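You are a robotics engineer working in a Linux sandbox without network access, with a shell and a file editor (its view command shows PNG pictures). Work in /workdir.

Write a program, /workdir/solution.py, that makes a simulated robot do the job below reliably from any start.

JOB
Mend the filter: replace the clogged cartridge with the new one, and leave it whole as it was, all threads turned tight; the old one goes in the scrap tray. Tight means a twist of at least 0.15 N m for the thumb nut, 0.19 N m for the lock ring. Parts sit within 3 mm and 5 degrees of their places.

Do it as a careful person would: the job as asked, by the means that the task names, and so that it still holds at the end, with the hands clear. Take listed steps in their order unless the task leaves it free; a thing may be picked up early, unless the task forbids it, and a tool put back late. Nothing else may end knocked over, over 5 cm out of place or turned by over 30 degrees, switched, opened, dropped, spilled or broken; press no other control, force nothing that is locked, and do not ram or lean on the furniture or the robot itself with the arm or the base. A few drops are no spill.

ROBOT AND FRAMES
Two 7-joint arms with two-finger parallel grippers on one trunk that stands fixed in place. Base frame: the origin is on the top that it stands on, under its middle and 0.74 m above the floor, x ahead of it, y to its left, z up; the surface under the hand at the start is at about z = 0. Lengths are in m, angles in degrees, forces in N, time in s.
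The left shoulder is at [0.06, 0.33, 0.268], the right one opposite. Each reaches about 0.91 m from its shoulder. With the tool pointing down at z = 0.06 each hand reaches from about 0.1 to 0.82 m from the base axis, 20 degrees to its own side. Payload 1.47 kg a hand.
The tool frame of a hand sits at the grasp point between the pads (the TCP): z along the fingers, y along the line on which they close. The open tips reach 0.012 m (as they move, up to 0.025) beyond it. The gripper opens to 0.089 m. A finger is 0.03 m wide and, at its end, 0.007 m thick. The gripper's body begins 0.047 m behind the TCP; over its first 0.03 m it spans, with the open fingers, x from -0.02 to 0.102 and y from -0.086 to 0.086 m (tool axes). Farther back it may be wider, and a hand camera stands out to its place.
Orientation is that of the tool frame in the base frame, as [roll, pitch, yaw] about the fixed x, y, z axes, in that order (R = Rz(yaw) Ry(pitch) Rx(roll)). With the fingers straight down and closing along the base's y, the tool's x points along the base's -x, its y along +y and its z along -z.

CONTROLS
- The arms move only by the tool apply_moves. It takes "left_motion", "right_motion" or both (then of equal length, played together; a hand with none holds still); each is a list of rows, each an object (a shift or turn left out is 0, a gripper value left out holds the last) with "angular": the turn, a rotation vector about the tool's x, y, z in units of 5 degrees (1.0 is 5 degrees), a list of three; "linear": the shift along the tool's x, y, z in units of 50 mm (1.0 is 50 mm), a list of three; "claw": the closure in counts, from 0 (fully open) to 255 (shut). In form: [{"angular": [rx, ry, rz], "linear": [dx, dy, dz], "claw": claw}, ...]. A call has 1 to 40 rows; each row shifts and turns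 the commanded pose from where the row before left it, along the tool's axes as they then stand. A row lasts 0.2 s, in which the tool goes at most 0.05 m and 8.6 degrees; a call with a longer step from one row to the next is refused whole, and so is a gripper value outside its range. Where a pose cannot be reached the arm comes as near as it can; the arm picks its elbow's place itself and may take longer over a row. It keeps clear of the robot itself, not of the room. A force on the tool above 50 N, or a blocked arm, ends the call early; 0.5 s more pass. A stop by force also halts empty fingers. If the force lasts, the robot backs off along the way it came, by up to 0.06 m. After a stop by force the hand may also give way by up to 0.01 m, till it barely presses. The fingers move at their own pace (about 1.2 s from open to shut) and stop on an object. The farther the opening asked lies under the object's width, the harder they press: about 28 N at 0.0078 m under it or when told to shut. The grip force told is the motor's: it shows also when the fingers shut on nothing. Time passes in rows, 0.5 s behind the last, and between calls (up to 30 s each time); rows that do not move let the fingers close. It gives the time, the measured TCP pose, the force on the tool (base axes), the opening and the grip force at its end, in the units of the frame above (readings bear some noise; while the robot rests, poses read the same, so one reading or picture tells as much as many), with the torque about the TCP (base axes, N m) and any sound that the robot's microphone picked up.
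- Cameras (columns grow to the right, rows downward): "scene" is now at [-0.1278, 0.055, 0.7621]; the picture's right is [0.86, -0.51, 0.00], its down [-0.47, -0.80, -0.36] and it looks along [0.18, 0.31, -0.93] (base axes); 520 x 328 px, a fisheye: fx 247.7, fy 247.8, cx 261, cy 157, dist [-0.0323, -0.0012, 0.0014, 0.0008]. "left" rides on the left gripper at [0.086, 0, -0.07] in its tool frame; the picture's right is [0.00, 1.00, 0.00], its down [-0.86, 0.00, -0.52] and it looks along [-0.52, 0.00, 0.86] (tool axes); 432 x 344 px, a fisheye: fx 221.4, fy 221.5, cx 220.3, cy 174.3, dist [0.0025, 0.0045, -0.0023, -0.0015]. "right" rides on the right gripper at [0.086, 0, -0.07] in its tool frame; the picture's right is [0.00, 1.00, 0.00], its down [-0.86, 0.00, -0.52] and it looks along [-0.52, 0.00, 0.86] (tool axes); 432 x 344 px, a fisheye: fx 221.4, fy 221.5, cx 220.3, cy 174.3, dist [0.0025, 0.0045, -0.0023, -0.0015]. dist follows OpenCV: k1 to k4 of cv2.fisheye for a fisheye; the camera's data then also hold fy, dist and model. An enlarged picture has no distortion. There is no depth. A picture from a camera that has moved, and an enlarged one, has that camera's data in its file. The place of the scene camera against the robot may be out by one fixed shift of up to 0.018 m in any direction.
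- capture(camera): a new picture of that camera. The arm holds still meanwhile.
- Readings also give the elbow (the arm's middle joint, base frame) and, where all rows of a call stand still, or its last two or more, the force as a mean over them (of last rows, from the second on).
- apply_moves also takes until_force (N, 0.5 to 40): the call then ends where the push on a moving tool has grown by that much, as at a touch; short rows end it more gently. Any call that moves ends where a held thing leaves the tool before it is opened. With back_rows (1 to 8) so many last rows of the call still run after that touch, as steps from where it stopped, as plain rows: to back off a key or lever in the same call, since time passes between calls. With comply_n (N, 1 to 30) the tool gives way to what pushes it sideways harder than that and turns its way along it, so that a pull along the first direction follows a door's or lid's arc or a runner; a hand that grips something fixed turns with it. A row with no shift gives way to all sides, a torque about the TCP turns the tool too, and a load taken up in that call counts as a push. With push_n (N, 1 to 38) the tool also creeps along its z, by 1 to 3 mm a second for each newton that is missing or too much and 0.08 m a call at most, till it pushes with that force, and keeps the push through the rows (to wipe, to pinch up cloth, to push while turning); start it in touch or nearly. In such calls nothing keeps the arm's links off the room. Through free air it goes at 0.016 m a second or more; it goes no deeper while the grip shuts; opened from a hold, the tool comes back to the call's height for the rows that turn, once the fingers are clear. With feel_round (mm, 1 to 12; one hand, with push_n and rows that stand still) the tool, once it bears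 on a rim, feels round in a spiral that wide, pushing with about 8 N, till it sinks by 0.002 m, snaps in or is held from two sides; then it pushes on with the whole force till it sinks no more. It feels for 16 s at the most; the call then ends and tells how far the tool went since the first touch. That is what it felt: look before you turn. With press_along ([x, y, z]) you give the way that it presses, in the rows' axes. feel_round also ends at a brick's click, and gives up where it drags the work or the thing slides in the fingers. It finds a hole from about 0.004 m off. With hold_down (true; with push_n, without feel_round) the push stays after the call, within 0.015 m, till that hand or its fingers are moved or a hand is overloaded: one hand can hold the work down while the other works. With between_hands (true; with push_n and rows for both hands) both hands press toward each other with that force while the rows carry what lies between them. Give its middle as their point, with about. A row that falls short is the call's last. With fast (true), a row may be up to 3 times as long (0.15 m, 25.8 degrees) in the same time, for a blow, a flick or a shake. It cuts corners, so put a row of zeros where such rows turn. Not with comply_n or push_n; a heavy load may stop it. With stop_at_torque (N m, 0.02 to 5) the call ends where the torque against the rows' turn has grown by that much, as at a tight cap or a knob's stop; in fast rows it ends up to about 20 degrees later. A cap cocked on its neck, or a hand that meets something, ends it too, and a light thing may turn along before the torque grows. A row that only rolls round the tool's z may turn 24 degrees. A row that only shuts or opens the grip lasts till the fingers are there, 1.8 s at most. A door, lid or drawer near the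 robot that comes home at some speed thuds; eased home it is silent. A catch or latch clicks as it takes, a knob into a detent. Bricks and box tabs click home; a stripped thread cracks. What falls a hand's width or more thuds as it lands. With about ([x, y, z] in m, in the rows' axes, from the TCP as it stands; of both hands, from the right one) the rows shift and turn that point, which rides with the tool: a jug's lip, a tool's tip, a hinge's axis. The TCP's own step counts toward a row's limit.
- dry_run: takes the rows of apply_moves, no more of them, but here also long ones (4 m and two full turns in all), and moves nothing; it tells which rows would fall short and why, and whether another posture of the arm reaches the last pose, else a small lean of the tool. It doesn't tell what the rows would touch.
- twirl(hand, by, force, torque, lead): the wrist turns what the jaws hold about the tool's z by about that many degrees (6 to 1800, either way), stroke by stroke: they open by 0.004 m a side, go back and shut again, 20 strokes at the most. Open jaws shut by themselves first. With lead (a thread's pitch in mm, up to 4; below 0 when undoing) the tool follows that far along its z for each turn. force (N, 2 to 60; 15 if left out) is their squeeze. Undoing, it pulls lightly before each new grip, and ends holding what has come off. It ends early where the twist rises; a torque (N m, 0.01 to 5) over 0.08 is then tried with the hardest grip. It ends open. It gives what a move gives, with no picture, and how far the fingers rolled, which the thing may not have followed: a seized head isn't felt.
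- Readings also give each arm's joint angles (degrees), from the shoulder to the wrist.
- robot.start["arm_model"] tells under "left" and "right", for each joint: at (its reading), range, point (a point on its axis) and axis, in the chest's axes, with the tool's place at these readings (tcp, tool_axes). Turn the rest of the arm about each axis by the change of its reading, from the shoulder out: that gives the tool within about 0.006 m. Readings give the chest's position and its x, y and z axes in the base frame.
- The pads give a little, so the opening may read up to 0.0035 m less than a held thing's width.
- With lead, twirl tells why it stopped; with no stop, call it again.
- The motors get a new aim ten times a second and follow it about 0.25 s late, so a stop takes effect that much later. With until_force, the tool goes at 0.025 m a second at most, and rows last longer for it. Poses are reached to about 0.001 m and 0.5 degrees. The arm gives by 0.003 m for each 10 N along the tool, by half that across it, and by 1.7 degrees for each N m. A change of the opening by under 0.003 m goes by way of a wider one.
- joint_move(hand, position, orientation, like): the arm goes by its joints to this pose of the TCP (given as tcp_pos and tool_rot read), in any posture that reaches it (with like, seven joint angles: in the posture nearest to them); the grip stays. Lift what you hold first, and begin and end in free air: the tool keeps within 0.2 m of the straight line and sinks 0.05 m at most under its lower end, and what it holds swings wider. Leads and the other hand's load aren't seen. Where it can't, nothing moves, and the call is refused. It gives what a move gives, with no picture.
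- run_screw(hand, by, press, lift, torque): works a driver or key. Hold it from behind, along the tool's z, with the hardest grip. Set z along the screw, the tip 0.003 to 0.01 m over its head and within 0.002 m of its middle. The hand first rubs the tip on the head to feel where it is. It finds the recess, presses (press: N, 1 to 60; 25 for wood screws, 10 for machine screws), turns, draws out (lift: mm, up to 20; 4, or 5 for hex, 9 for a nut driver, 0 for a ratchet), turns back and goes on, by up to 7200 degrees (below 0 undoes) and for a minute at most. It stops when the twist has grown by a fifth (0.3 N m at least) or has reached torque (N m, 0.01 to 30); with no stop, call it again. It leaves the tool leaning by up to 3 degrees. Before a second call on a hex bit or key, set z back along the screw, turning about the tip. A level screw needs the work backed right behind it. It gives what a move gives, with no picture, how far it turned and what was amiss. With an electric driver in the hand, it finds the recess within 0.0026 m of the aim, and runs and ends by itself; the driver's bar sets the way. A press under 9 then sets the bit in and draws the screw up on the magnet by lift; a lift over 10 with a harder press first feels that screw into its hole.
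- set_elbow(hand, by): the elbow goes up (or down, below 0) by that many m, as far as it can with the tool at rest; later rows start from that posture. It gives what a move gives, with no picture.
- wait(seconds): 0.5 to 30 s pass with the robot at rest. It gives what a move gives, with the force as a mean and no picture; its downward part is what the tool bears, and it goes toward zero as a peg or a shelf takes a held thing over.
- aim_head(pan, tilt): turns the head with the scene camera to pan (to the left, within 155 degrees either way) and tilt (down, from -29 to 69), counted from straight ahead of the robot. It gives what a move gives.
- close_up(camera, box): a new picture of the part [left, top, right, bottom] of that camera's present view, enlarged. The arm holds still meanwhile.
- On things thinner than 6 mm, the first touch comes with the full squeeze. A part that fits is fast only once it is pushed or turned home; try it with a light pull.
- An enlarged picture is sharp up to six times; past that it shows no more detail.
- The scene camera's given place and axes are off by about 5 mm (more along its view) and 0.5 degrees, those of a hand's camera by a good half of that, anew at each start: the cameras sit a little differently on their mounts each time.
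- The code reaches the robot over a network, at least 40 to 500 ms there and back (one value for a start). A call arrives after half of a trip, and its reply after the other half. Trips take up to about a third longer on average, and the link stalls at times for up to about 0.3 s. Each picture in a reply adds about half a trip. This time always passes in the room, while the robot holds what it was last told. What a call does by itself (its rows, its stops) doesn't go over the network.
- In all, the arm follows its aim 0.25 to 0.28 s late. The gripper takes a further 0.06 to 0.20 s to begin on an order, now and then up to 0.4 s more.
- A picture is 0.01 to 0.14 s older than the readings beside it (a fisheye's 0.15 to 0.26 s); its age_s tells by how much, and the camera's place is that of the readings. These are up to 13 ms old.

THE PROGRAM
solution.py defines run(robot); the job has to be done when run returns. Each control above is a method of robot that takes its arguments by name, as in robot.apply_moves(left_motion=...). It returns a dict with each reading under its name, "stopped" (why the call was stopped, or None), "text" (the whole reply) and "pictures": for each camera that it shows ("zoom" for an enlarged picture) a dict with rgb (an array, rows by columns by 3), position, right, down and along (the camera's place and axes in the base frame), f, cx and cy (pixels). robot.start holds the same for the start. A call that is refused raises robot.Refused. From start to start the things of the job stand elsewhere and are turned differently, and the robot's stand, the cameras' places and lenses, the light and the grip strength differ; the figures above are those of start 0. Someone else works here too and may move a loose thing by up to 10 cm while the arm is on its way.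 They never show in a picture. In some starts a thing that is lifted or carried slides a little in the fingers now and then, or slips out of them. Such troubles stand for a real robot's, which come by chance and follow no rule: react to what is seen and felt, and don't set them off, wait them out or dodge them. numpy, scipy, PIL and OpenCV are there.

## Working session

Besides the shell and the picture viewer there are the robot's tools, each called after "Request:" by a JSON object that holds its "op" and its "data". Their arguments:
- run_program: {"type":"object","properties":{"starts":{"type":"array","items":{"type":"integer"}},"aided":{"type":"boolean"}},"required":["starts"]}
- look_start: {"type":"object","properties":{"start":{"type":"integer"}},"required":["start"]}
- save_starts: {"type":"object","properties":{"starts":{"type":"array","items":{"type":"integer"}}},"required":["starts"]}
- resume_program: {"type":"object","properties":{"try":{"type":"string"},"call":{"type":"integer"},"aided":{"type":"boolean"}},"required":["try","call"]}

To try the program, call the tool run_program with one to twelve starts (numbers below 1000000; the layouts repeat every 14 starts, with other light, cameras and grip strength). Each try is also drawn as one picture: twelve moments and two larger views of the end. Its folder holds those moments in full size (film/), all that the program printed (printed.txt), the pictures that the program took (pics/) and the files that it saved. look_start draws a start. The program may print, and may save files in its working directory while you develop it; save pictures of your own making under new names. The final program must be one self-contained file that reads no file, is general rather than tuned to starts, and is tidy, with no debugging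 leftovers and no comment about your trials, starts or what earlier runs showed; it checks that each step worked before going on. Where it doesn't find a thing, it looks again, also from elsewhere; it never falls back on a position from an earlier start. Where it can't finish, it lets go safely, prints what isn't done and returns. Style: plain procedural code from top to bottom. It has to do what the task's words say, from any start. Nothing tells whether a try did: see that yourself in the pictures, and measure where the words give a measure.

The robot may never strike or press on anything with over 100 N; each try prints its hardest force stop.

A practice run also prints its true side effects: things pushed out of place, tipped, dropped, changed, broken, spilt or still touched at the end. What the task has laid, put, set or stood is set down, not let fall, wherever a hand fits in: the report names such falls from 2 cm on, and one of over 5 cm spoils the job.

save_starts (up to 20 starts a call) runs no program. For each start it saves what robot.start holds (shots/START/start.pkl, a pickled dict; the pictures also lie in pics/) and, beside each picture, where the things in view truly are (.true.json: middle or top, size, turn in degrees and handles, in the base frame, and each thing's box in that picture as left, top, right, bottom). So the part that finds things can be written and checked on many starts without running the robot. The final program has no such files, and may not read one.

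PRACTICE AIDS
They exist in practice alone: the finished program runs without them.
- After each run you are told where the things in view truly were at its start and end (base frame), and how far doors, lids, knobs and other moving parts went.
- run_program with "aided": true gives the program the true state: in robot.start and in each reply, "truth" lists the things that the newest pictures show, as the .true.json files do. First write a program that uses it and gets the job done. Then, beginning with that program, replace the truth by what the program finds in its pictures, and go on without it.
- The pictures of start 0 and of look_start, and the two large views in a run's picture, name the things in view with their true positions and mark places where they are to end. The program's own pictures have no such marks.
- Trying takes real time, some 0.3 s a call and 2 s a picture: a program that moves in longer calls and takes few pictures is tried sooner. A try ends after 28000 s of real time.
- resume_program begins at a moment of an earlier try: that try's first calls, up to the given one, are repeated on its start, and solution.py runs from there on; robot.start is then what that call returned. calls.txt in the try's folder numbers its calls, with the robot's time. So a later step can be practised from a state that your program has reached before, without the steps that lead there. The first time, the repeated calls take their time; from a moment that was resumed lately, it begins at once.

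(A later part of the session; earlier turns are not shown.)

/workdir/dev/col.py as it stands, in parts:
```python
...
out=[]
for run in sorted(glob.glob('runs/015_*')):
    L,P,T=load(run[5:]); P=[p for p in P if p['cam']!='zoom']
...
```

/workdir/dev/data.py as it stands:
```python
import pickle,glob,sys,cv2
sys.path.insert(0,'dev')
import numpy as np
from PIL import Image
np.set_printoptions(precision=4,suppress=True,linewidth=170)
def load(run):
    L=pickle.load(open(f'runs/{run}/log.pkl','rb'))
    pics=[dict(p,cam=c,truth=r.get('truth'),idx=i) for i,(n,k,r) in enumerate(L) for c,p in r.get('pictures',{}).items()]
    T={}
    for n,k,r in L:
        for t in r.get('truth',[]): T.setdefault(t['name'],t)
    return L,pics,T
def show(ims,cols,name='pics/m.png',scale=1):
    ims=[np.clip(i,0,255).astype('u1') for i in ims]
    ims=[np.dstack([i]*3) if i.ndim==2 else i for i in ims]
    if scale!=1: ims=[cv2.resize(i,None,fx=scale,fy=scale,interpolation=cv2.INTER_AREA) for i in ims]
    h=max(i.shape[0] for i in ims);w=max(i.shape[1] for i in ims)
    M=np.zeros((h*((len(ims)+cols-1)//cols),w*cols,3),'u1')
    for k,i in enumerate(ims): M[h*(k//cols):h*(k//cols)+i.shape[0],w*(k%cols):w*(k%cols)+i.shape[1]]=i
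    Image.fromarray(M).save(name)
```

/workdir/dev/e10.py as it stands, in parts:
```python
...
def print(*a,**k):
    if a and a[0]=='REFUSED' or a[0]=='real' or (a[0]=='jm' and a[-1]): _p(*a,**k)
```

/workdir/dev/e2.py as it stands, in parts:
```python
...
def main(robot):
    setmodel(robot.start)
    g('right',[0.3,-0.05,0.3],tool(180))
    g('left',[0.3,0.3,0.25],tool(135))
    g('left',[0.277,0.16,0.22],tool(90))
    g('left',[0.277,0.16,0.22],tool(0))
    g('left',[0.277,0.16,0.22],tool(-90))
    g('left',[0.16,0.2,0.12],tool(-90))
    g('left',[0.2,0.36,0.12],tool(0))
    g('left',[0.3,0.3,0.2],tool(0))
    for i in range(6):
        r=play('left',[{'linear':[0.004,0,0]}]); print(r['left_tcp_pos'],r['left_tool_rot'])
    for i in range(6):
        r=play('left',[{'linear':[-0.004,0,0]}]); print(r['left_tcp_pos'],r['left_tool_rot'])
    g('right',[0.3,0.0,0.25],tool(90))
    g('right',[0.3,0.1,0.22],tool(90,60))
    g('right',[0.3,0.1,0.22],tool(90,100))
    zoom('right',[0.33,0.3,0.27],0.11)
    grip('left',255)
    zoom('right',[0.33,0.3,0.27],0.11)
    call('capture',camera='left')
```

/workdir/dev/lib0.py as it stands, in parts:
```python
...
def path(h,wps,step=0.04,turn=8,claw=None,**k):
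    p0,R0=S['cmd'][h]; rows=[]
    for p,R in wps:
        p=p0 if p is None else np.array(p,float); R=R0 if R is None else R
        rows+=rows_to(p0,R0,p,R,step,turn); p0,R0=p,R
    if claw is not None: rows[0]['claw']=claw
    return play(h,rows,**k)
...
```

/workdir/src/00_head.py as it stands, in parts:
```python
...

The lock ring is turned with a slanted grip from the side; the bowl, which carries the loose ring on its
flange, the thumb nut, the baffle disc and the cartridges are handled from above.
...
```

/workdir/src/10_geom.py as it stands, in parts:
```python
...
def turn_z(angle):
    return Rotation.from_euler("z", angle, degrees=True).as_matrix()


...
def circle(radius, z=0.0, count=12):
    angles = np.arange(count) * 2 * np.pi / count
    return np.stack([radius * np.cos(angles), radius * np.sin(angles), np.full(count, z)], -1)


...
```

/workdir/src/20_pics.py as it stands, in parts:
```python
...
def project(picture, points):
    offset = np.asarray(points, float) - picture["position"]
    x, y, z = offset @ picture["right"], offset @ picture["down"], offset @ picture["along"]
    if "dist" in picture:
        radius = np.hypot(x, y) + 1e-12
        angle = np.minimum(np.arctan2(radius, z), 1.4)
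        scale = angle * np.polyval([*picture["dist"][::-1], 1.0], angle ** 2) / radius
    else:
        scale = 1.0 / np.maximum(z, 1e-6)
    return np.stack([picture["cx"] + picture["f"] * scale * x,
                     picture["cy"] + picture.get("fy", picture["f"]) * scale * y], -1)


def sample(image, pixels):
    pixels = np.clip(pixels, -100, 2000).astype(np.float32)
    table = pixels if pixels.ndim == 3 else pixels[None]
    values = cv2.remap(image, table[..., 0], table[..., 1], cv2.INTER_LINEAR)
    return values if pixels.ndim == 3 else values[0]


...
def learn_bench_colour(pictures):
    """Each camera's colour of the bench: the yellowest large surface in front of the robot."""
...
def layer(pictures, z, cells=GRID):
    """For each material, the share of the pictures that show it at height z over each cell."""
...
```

View /workdir/pics/m.png

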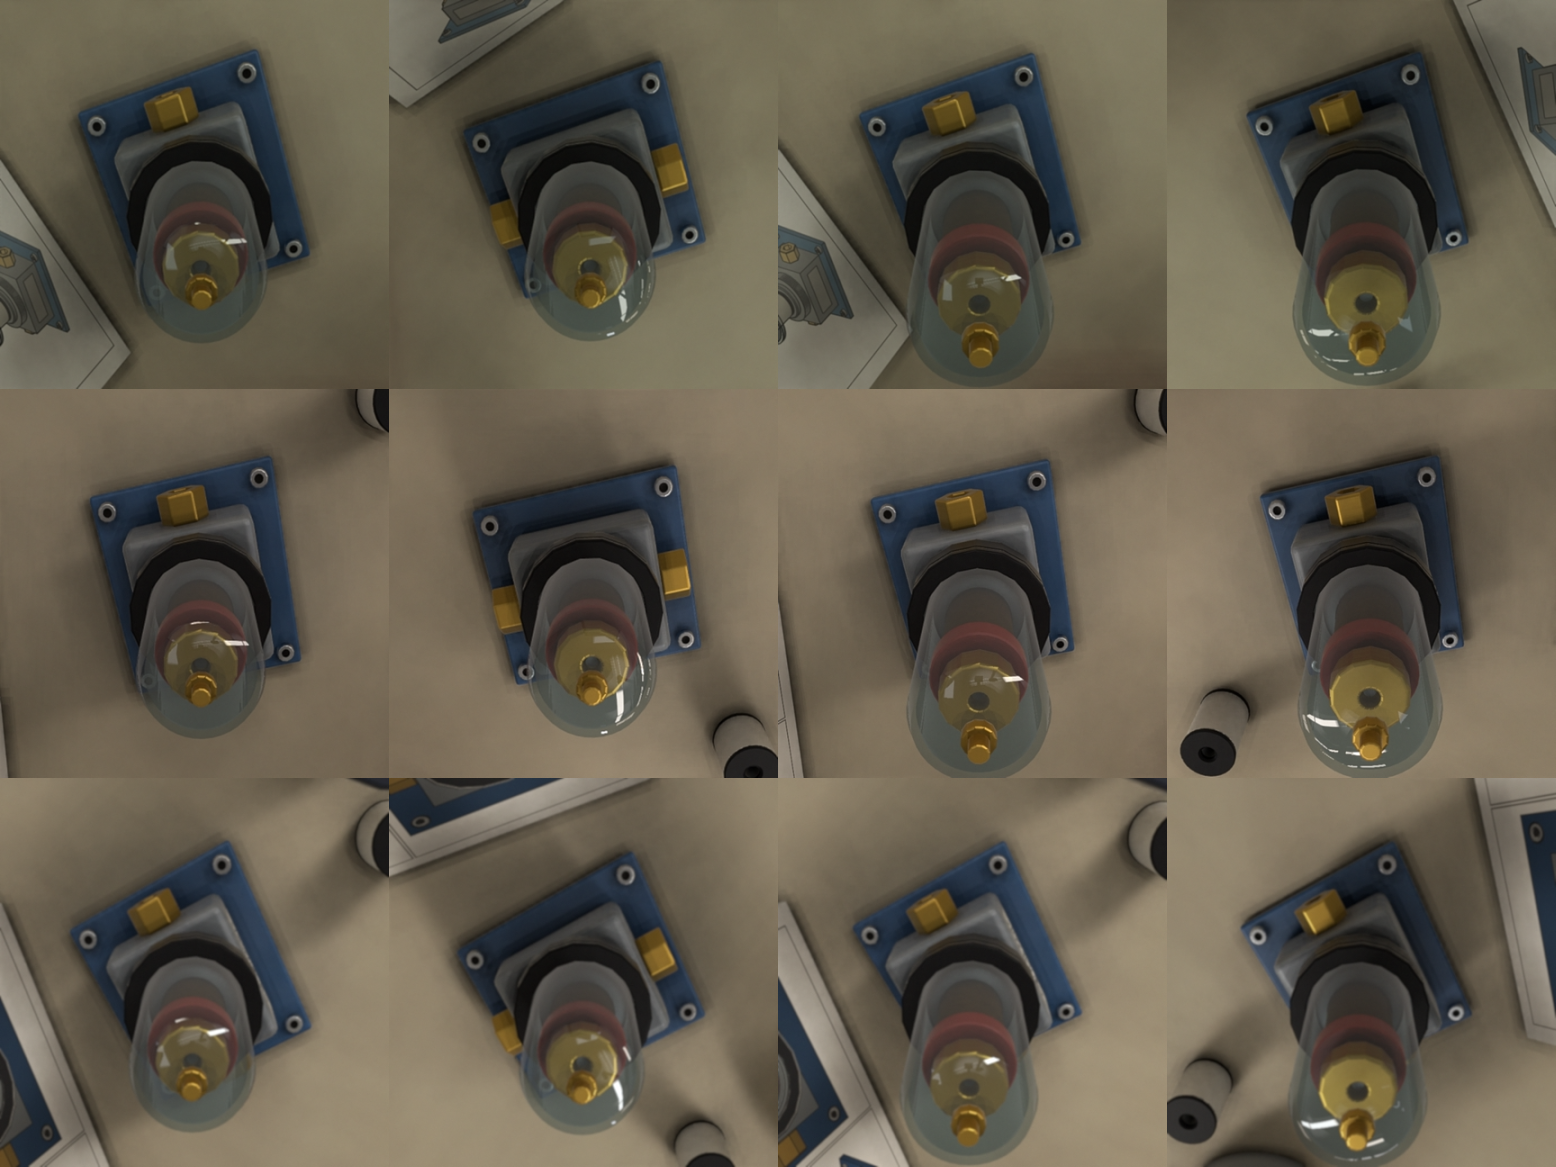

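```bash
cd /workdir && cat > dev/t_cal.py <<'EOF'
import sys,time; sys.path.insert(0,'dev')
from data import *
for f in sorted(glob.glob('src/[012]*.py')): exec(open(f).read())
def patch(place, half, step):
    ticks=np.arange(-half,half,step)
    return np.stack(np.meshgrid(ticks,ticks,indexing='ij'),-1)+place[:2]
def screws(pic,place):
    step=0.00025
    cells=patch(place,0.065,step)
    pts=np.dstack([cells,np.full(cells.shape[:2],0.008)])
    red=sample(np.log(pic['rgb'][...,0].astype(np.float32)+10),project(pic,pts))
    r=np.linalg.norm(patch(np.zeros(2),0.005125,step)+0.000125,axis=-1)
    ring=np.exp(-((r-0.0028)/0.0005)**2); hole=1.0*(r<0.0013); out=np.exp(-((r-0.0045)/0.0004)**2)
    f=lambda k: cv2.filter2D(red,-1,k/k.sum())
    sc=np.minimum(f(ring)-f(hole),2*(f(ring)-f(out)))
    pk=(sc==ndimage.maximum_filter(sc,41))&(sc>0.4)
    res=[(sc[i,j],pts[i,j]) for i,j in np.argwhere(pk)]
    return res,red,sc
ims=[]
for run in sorted(glob.glob('runs/015_*')):
    L,P,T=load(run[5:]); F=np.array(T['lock ring']['centre']); F[2]=0
    Z=[p for p in P if p['cam']=='zoom']
    print(run)
    for z in Z:
        res,red,sc=screws(z,F)
        print('  ',' '.join(f"{s:.2f}{(((p-F)@turn_z(T['lock ring']['yaw']))[:2]*1000).round(1)}" for s,p in res))
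    ims+=[(red-3)*100,sc*200]
show(ims[:6],3)
EOF
python dev/t_cal.py
```

```text
runs/015_start0
   1.59[ 40.7 -35.2] 1.60[-36.8 -35.2] 0.43[-27.3  -9.7] 1.57[40.7 32.3]
   1.69[ 40.  -31.7] 0.55[-37.8 -31.7] 1.53[-37.8  35.3] 1.55[40.  35.5]
   1.56[ 40.7 -35.5] 1.74[-37.3 -35.2] 1.57[40.5 32.5]
   1.67[-40.8 -33.5] 1.79[37.  34.5] 1.49[-40.5  34.5]
runs/015_start1
   1.67[-37.8 -34.7] 1.65[ 38.  -34.5] 0.47[-28.3  -9.5] 1.59[37.7 31. ]
   0.41[  2.2 -58. ] 1.79[ 39.5 -31.7] 0.63[-36.3 -31.7] 1.63[39.5 33.8] 1.60[-36.   33.8]
   1.56[ 38.7 -34.7] 1.80[-36.5 -34.5] 1.60[38.7 30.5]
   1.78[-39.3 -30. ] 1.90[35.7 35.3] 1.56[-39.   35.5]
runs/015_start10
   1.46[ 35.  -36.4] 1.43[35.2 30.2] 1.54[-41.9 -36.2]
   1.64[ 42.1 -36.8] 1.50[42.2 29.9] 1.28[-35.  -36.4] 1.52[-34.8  30.2]
   1.46[ 35.5 -36.6] 1.51[35.7 30.1] 1.48[-41.5 -36.6] 0.53[-83.3   8.3]
   1.40[41.9 36.6] 1.66[-35.  -30.1] 1.52[-34.6  36.8]
runs/015_start11
   1.37[ 34.5 -29.9] 1.34[34.5 35.5] 1.32[-41.2 -29.9]
   1.37[ 34.8 -37.3] 1.35[35.  28.3] 1.35[-40.5  28.5]
   1.38[ 35.2 -29.9] 1.30[35.  35.4] 1.31[-40.1 -29.9]
   1.38[41.2 29.2] 1.46[-34.3 -36.1] 1.32[-34.3  29.3]
runs/015_start12
   1.58[ 41.9 -32.7] 1.57[41.9 33.8] 1.65[-34.8 -32.7] 0.40[-25.5  -9.2]
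   1.78[ 38.5 -30.4] 1.59[38.5 36.1] 0.46[-38.9 -30.1] 1.57[-38.4  36.2]
   1.59[ 41.2 -33.1] 1.58[41.2 33.8] 1.89[-35.7 -32.9]
   1.82[35.7 32.9] 1.75[-40.8 -33.8] 1.60[-40.7  32.9]
runs/015_start18
   1.53[ 39.5 -30.7] 1.59[-37.3 -30.5] 0.44[-28.  -4.] 1.51[39.5 36. ]
   1.67[ 35.5 -32.2] 1.53[35.7 34.3] 1.56[-41.3  34.3]
   1.51[ 39.  -31.2] 1.73[-37.8 -31. ] 1.54[39.  35.8]
   1.72[-39.3 -36.2] 1.76[37.5 30.5] 1.53[-39.3  30.8]
runs/015_start3
   1.66[-41.3 -31.7] 1.50[ 35.  -31.5] 1.45[34.7 34.5]
   1.64[ 36.7 -36. ] 0.41[-39.8 -36. ] 1.56[-39.3  29.8] 1.53[36.7 30. ]
   1.80[-40.5 -32. ] 1.53[ 35.5 -31.7] 1.52[35. 34.] 0.46[-62.8  63.5]
   1.71[-35.3 -34. ] 1.57[-35.5  31.8] 1.85[40.2 32. ]
runs/015_start5
   1.59[ 38.  -32.5] 1.62[-38.5 -32.5] 0.43[-11.8 -23. ] 1.67[38. 34.]
   0.41[-12.8 -54. ] 1.70[ 37.2 -33.2] 1.55[37.2 32.8] 1.64[-39.3  32.8]
   1.59[ 38.7 -32.5] 1.69[-37.8 -32.5] 1.68[38.5 34. ]
   0.45[ 57. -65.] 1.72[-38. -34.] 1.88[38.2 32. ] 1.56[-37.8  32. ]
runs/015_start6
   1.56[ 37.5 -35. ] 1.56[37.3 31.6] 1.66[-39.6 -35.4] 0.42[-32.4 -12.6]
   1.75[ 40.7 -33.6] 1.60[40.5 33.1] 1.10[-36.8 -33.6] 1.54[-36.6  33.1]
   1.55[ 37.1 -34.6] 1.54[36.8 32.5] 1.75[-40.1 -34.8]
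   1.79[39.6 35.7] 1.73[-37.1 -31.5] 1.52[-37.3  35.5]
runs/015_start8
   1.61[-40. -34.] 1.57[ 37.2 -33.2] 1.57[36.5 33.5]
   1.67[ 39. -36.] 1.58[-38.8  30.3] 1.52[38.5 30.8]
   1.66[-40.  -34.2] 1.58[ 37.2 -33.5] 1.65[36.5 33.5]
   1.70[-35.8 -35. ] 1.50[-36.3  32. ] 1.85[41.  32.8]
```

```bash
cd /workdir && cat > dev/t_cal2.py <<'EOF'
exec(open('dev/t_cal.py').read().split('ims=[]')[0])
def sub(sc,pts,p):
    i,j=np.unravel_index(np.argmin(np.linalg.norm(pts-p,axis=-1)),sc.shape)
    w=np.maximum(sc[i-5:i+6,j-5:j+6]-0.6*sc[i,j],0)
    return (pts[i-5:i+6,j-5:j+6]*w[...,None]).sum((0,1))/w.sum()
D=[]
for run in sorted(glob.glob('runs/015_*')):
    L,P,T=load(run[5:]); F=np.array(T['lock ring']['centre']); F[2]=0
    obs=[]
    for z in [p for p in P if p['cam']=='zoom']:
        r=[r for n,k,r in L[:z['idx']] if 'left_tool_rot' in r][-1]
        R=Rotation.from_euler('xyz',r['left_tool_rot'],degrees=True).as_matrix()
        res,red,sc=screws(z,F); cells=patch(F,0.065,0.00025); pts=np.dstack([cells,np.full(cells.shape[:2],0.008)])
        for s,p in res:
            if s>1.2:
                p=sub(sc,pts,p); obs.append((z,R,np.sign((p-F)@turn_z(T['lock ring']['yaw'])),project(z,p)))
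    D.append((run,F,T['lock ring']['yaw'],obs))
def res(x,g,obs,F):
    out=[]
    for z,R,sg,u in obs:
        T=Rotation.from_rotvec(R@x[6:9],degrees=True).as_matrix()
        q=dict(z,position=z['position']+R@x[3:6]/1000,**{k:T@z[k] for k in('right','down','along')})
        p=F+np.r_[x[:2]/1000,0]+turn_z(x[2])@(sg*g/1000)
        out+=list((project(q,p)-u)/0.3)
    return np.r_[out,x[3:6]/3,x[6:9]/0.3]
G=[]
for run,F,yaw,obs in D:
    s=least_squares(lambda x:res(x[:9],x[9:],obs,F),np.r_[0,0,yaw,np.zeros(6),38,33,8]); G.append(s.x[9:])
    print(run[9:],F,s.x.round(2),(np.std(s.fun[:-6])*.3).round(2))
g=np.mean(G,0);print(g)
for run,F,yaw,obs in D:
    s=least_squares(lambda x:res(x,g,obs,F),np.r_[0,0,yaw,np.zeros(6)])
    print(run[9:],(F[:2]*1000+s.x[:2]).round(2),s.x[2:].round(2),(np.std(s.fun[:-6])*.3).round(2))
print(np.sqrt(np.diag(np.linalg.inv(s.jac.T@s.jac))))
EOF
python dev/t_cal2.py
```

```text
start0 [0.277 0.26  0.   ] [ -0.43   0.07 -89.91  -2.96  -0.36   0.1    0.02  -0.05   0.01  38.35  33.32  12.19] 0.24
start1 [0.277 0.26  0.   ] [  0.44   0.4  -90.03  -1.92  -1.64   1.18   0.02   0.26   0.07  38.13  33.17   1.46] 0.29
start10 [0.238 0.059 0.   ] [  -0.11   -0.3  -135.2     0.97   -3.41    0.23    0.05    0.21    0.06   38.23   33.22    8.99] 0.26
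start11 [ 0.168 -0.012  0.   ] [  -0.64   -0.04 -134.99    3.89    2.13   -0.47    0.16    0.29   -0.06   38.16   33.11    3.97] 0.22
start12 [0.238 0.059 0.   ] [  -0.18   -0.18 -135.03   -1.78    0.8     1.34   -0.02   -0.21    0.04   38.32   33.2     7.86] 0.33
start18 [0.277 0.26  0.   ] [ -0.17   0.08 -89.98   0.1    1.58   0.11  -0.21  -0.11  -0.04  38.25  33.21   9.63] 0.11
start3 [0.277 0.26  0.   ] [  0.08   0.06 -89.78   2.74  -0.03   0.02  -0.03   0.2   -0.01  38.29  33.22   4.42] 0.18
start5 [0.277 0.16  0.   ] [ -0.13  -0.16 -89.81   0.17   0.83  -1.09   0.06   0.12  -0.13  38.23  33.25   7.79] 0.32
start6 [0.238 0.059 0.   ] [   0.6    -0.19 -134.84    1.51   -0.76    0.2     0.23   -0.25    0.02   38.27   33.25   10.56] 0.1
start8 [0.277 0.11  0.   ] [ -0.66  -0.44 -89.42   0.12  -1.07   0.38   0.04   0.15  -0.01  38.24  33.18  10.22] 0.16
[38.2469 33.2132  7.7095]
start0 [276.57 260.07] [-89.9   -3.35  -0.39   5.46   0.01  -0.02   0.01] 0.25
start1 [277.45 260.41] [-90.03  -1.55  -1.63  -5.74   0.03   0.23   0.08] 0.31
start10 [237.89  58.7 ] [-135.2     1.     -3.43    1.46    0.05    0.2     0.06] 0.26
start11 [167.35 -12.04] [-134.99    4.26    2.18   -4.98    0.17    0.26   -0.07] 0.22
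start12 [237.81  58.81] [-135.05   -1.99    0.87    1.71   -0.01   -0.18    0.05] 0.34
start18 [276.82 260.08] [-89.99   0.13   1.56   1.98  -0.21  -0.11  -0.04] 0.11
start3 [277.08 260.06] [-89.78   2.61   0.02  -3.06  -0.02   0.21  -0.01] 0.18
start5 [276.87 159.85] [-89.8    0.15   0.74  -0.91   0.05   0.12  -0.14] 0.33
start6 [238.61  58.81] [-134.84    1.41   -0.75    3.25    0.23   -0.25    0.02] 0.1
start8 [276.34 109.55] [-89.42   0.2   -1.04   2.76   0.05   0.14  -0.02] 0.16
[0.0391 0.0399 0.2999 0.2269 0.4819 0.2373 0.0385 0.0374 0.2965]
```

```bash
cd /workdir && python -c "
import sys; sys.path.insert(0,'dev')
from data import *
ims=[]
for r in ['008_start2','009_start2','011_start2','012_start2','013_start2']:
    L,P,T=load(r)
    for p in P:
        if p['cam']=='zoom':
            im=p['rgb'].copy(); cv2.putText(im,r[:3]+':'+str(p['idx']),(5,30),0,1,(255,255,255),2); ims.append(im)
show(ims,7,scale=0.52)
"
```

```text
(no output)
```

View /workdir/pics/m.png

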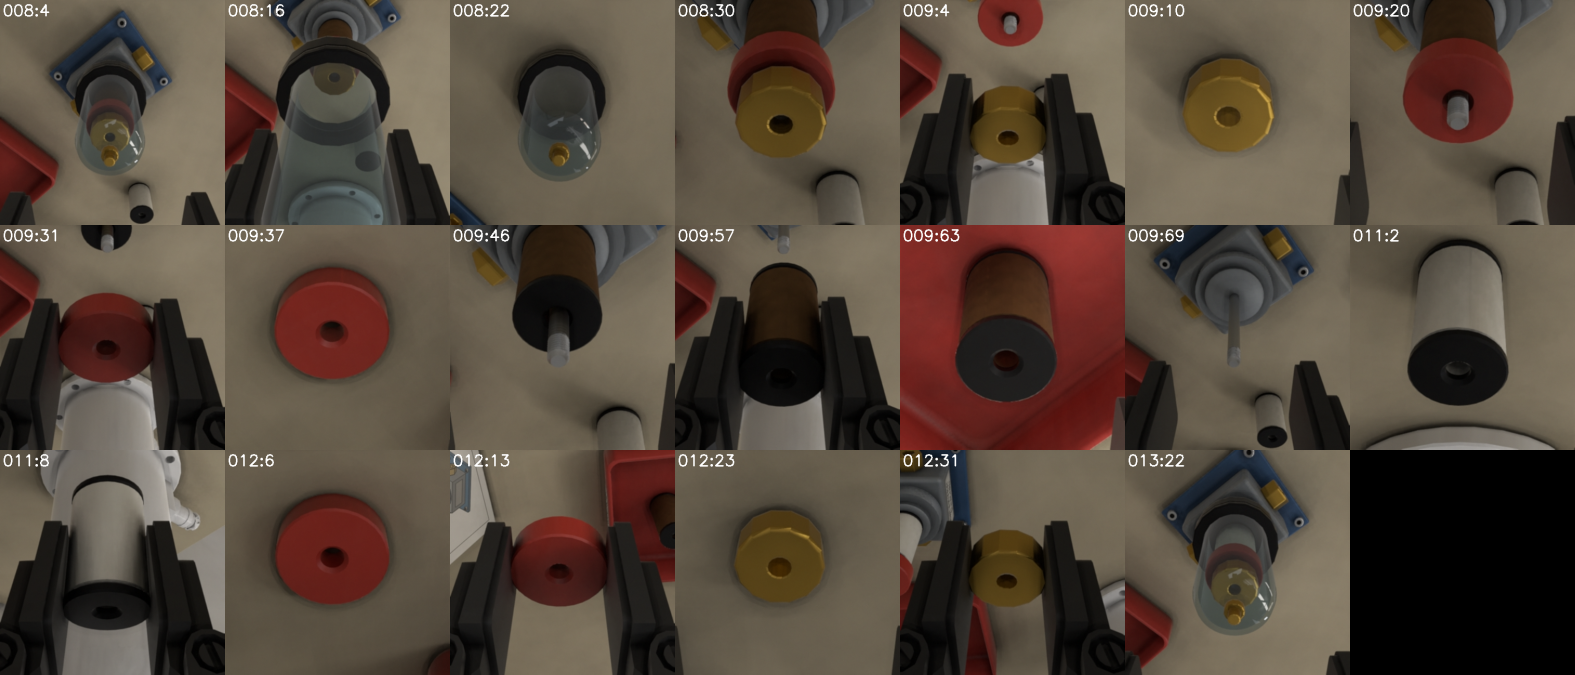

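```bash
cd /workdir && cat > dev/t_map.py <<'EOF'
import sys,time; sys.path.insert(0,'dev')
from data import *
for f in sorted(glob.glob('src/[012]*.py')): exec(open(f).read())
out=[]
for run in sorted(glob.glob('runs/015_*')):
    L,P,T=load(run[5:]); P=[dict(p,camera=p['cam']) for p in P if p['cam']!='zoom'][:13]
    state['bench colour']={}; learn_bench_colour(P)
    g=layer(P,0)['bench']
    free=ndimage.binary_opening(g>0.5,iterations=2)
    lab,n=ndimage.label(free); big=lab==np.argmax(np.bincount(lab[free]))
    im=np.dstack([g*255,g*255,big*255]).astype('u1').copy()
    hull=cv2.convexHull(np.argwhere(big)[:,::-1].astype('i4')); cv2.polylines(im,[hull],True,(255,0,0))
    for p in ([0,0],[.06,.33],[.06,-.33]): cv2.circle(im,(int((p[1]+.8)/CELL),int((p[0]+.3)/CELL)),4,(0,255,0),-1)
    out.append(im[::-1,::-1])
show(out,4,scale=.9)
EOF
python dev/t_map.py
```

```text
(no output)
```

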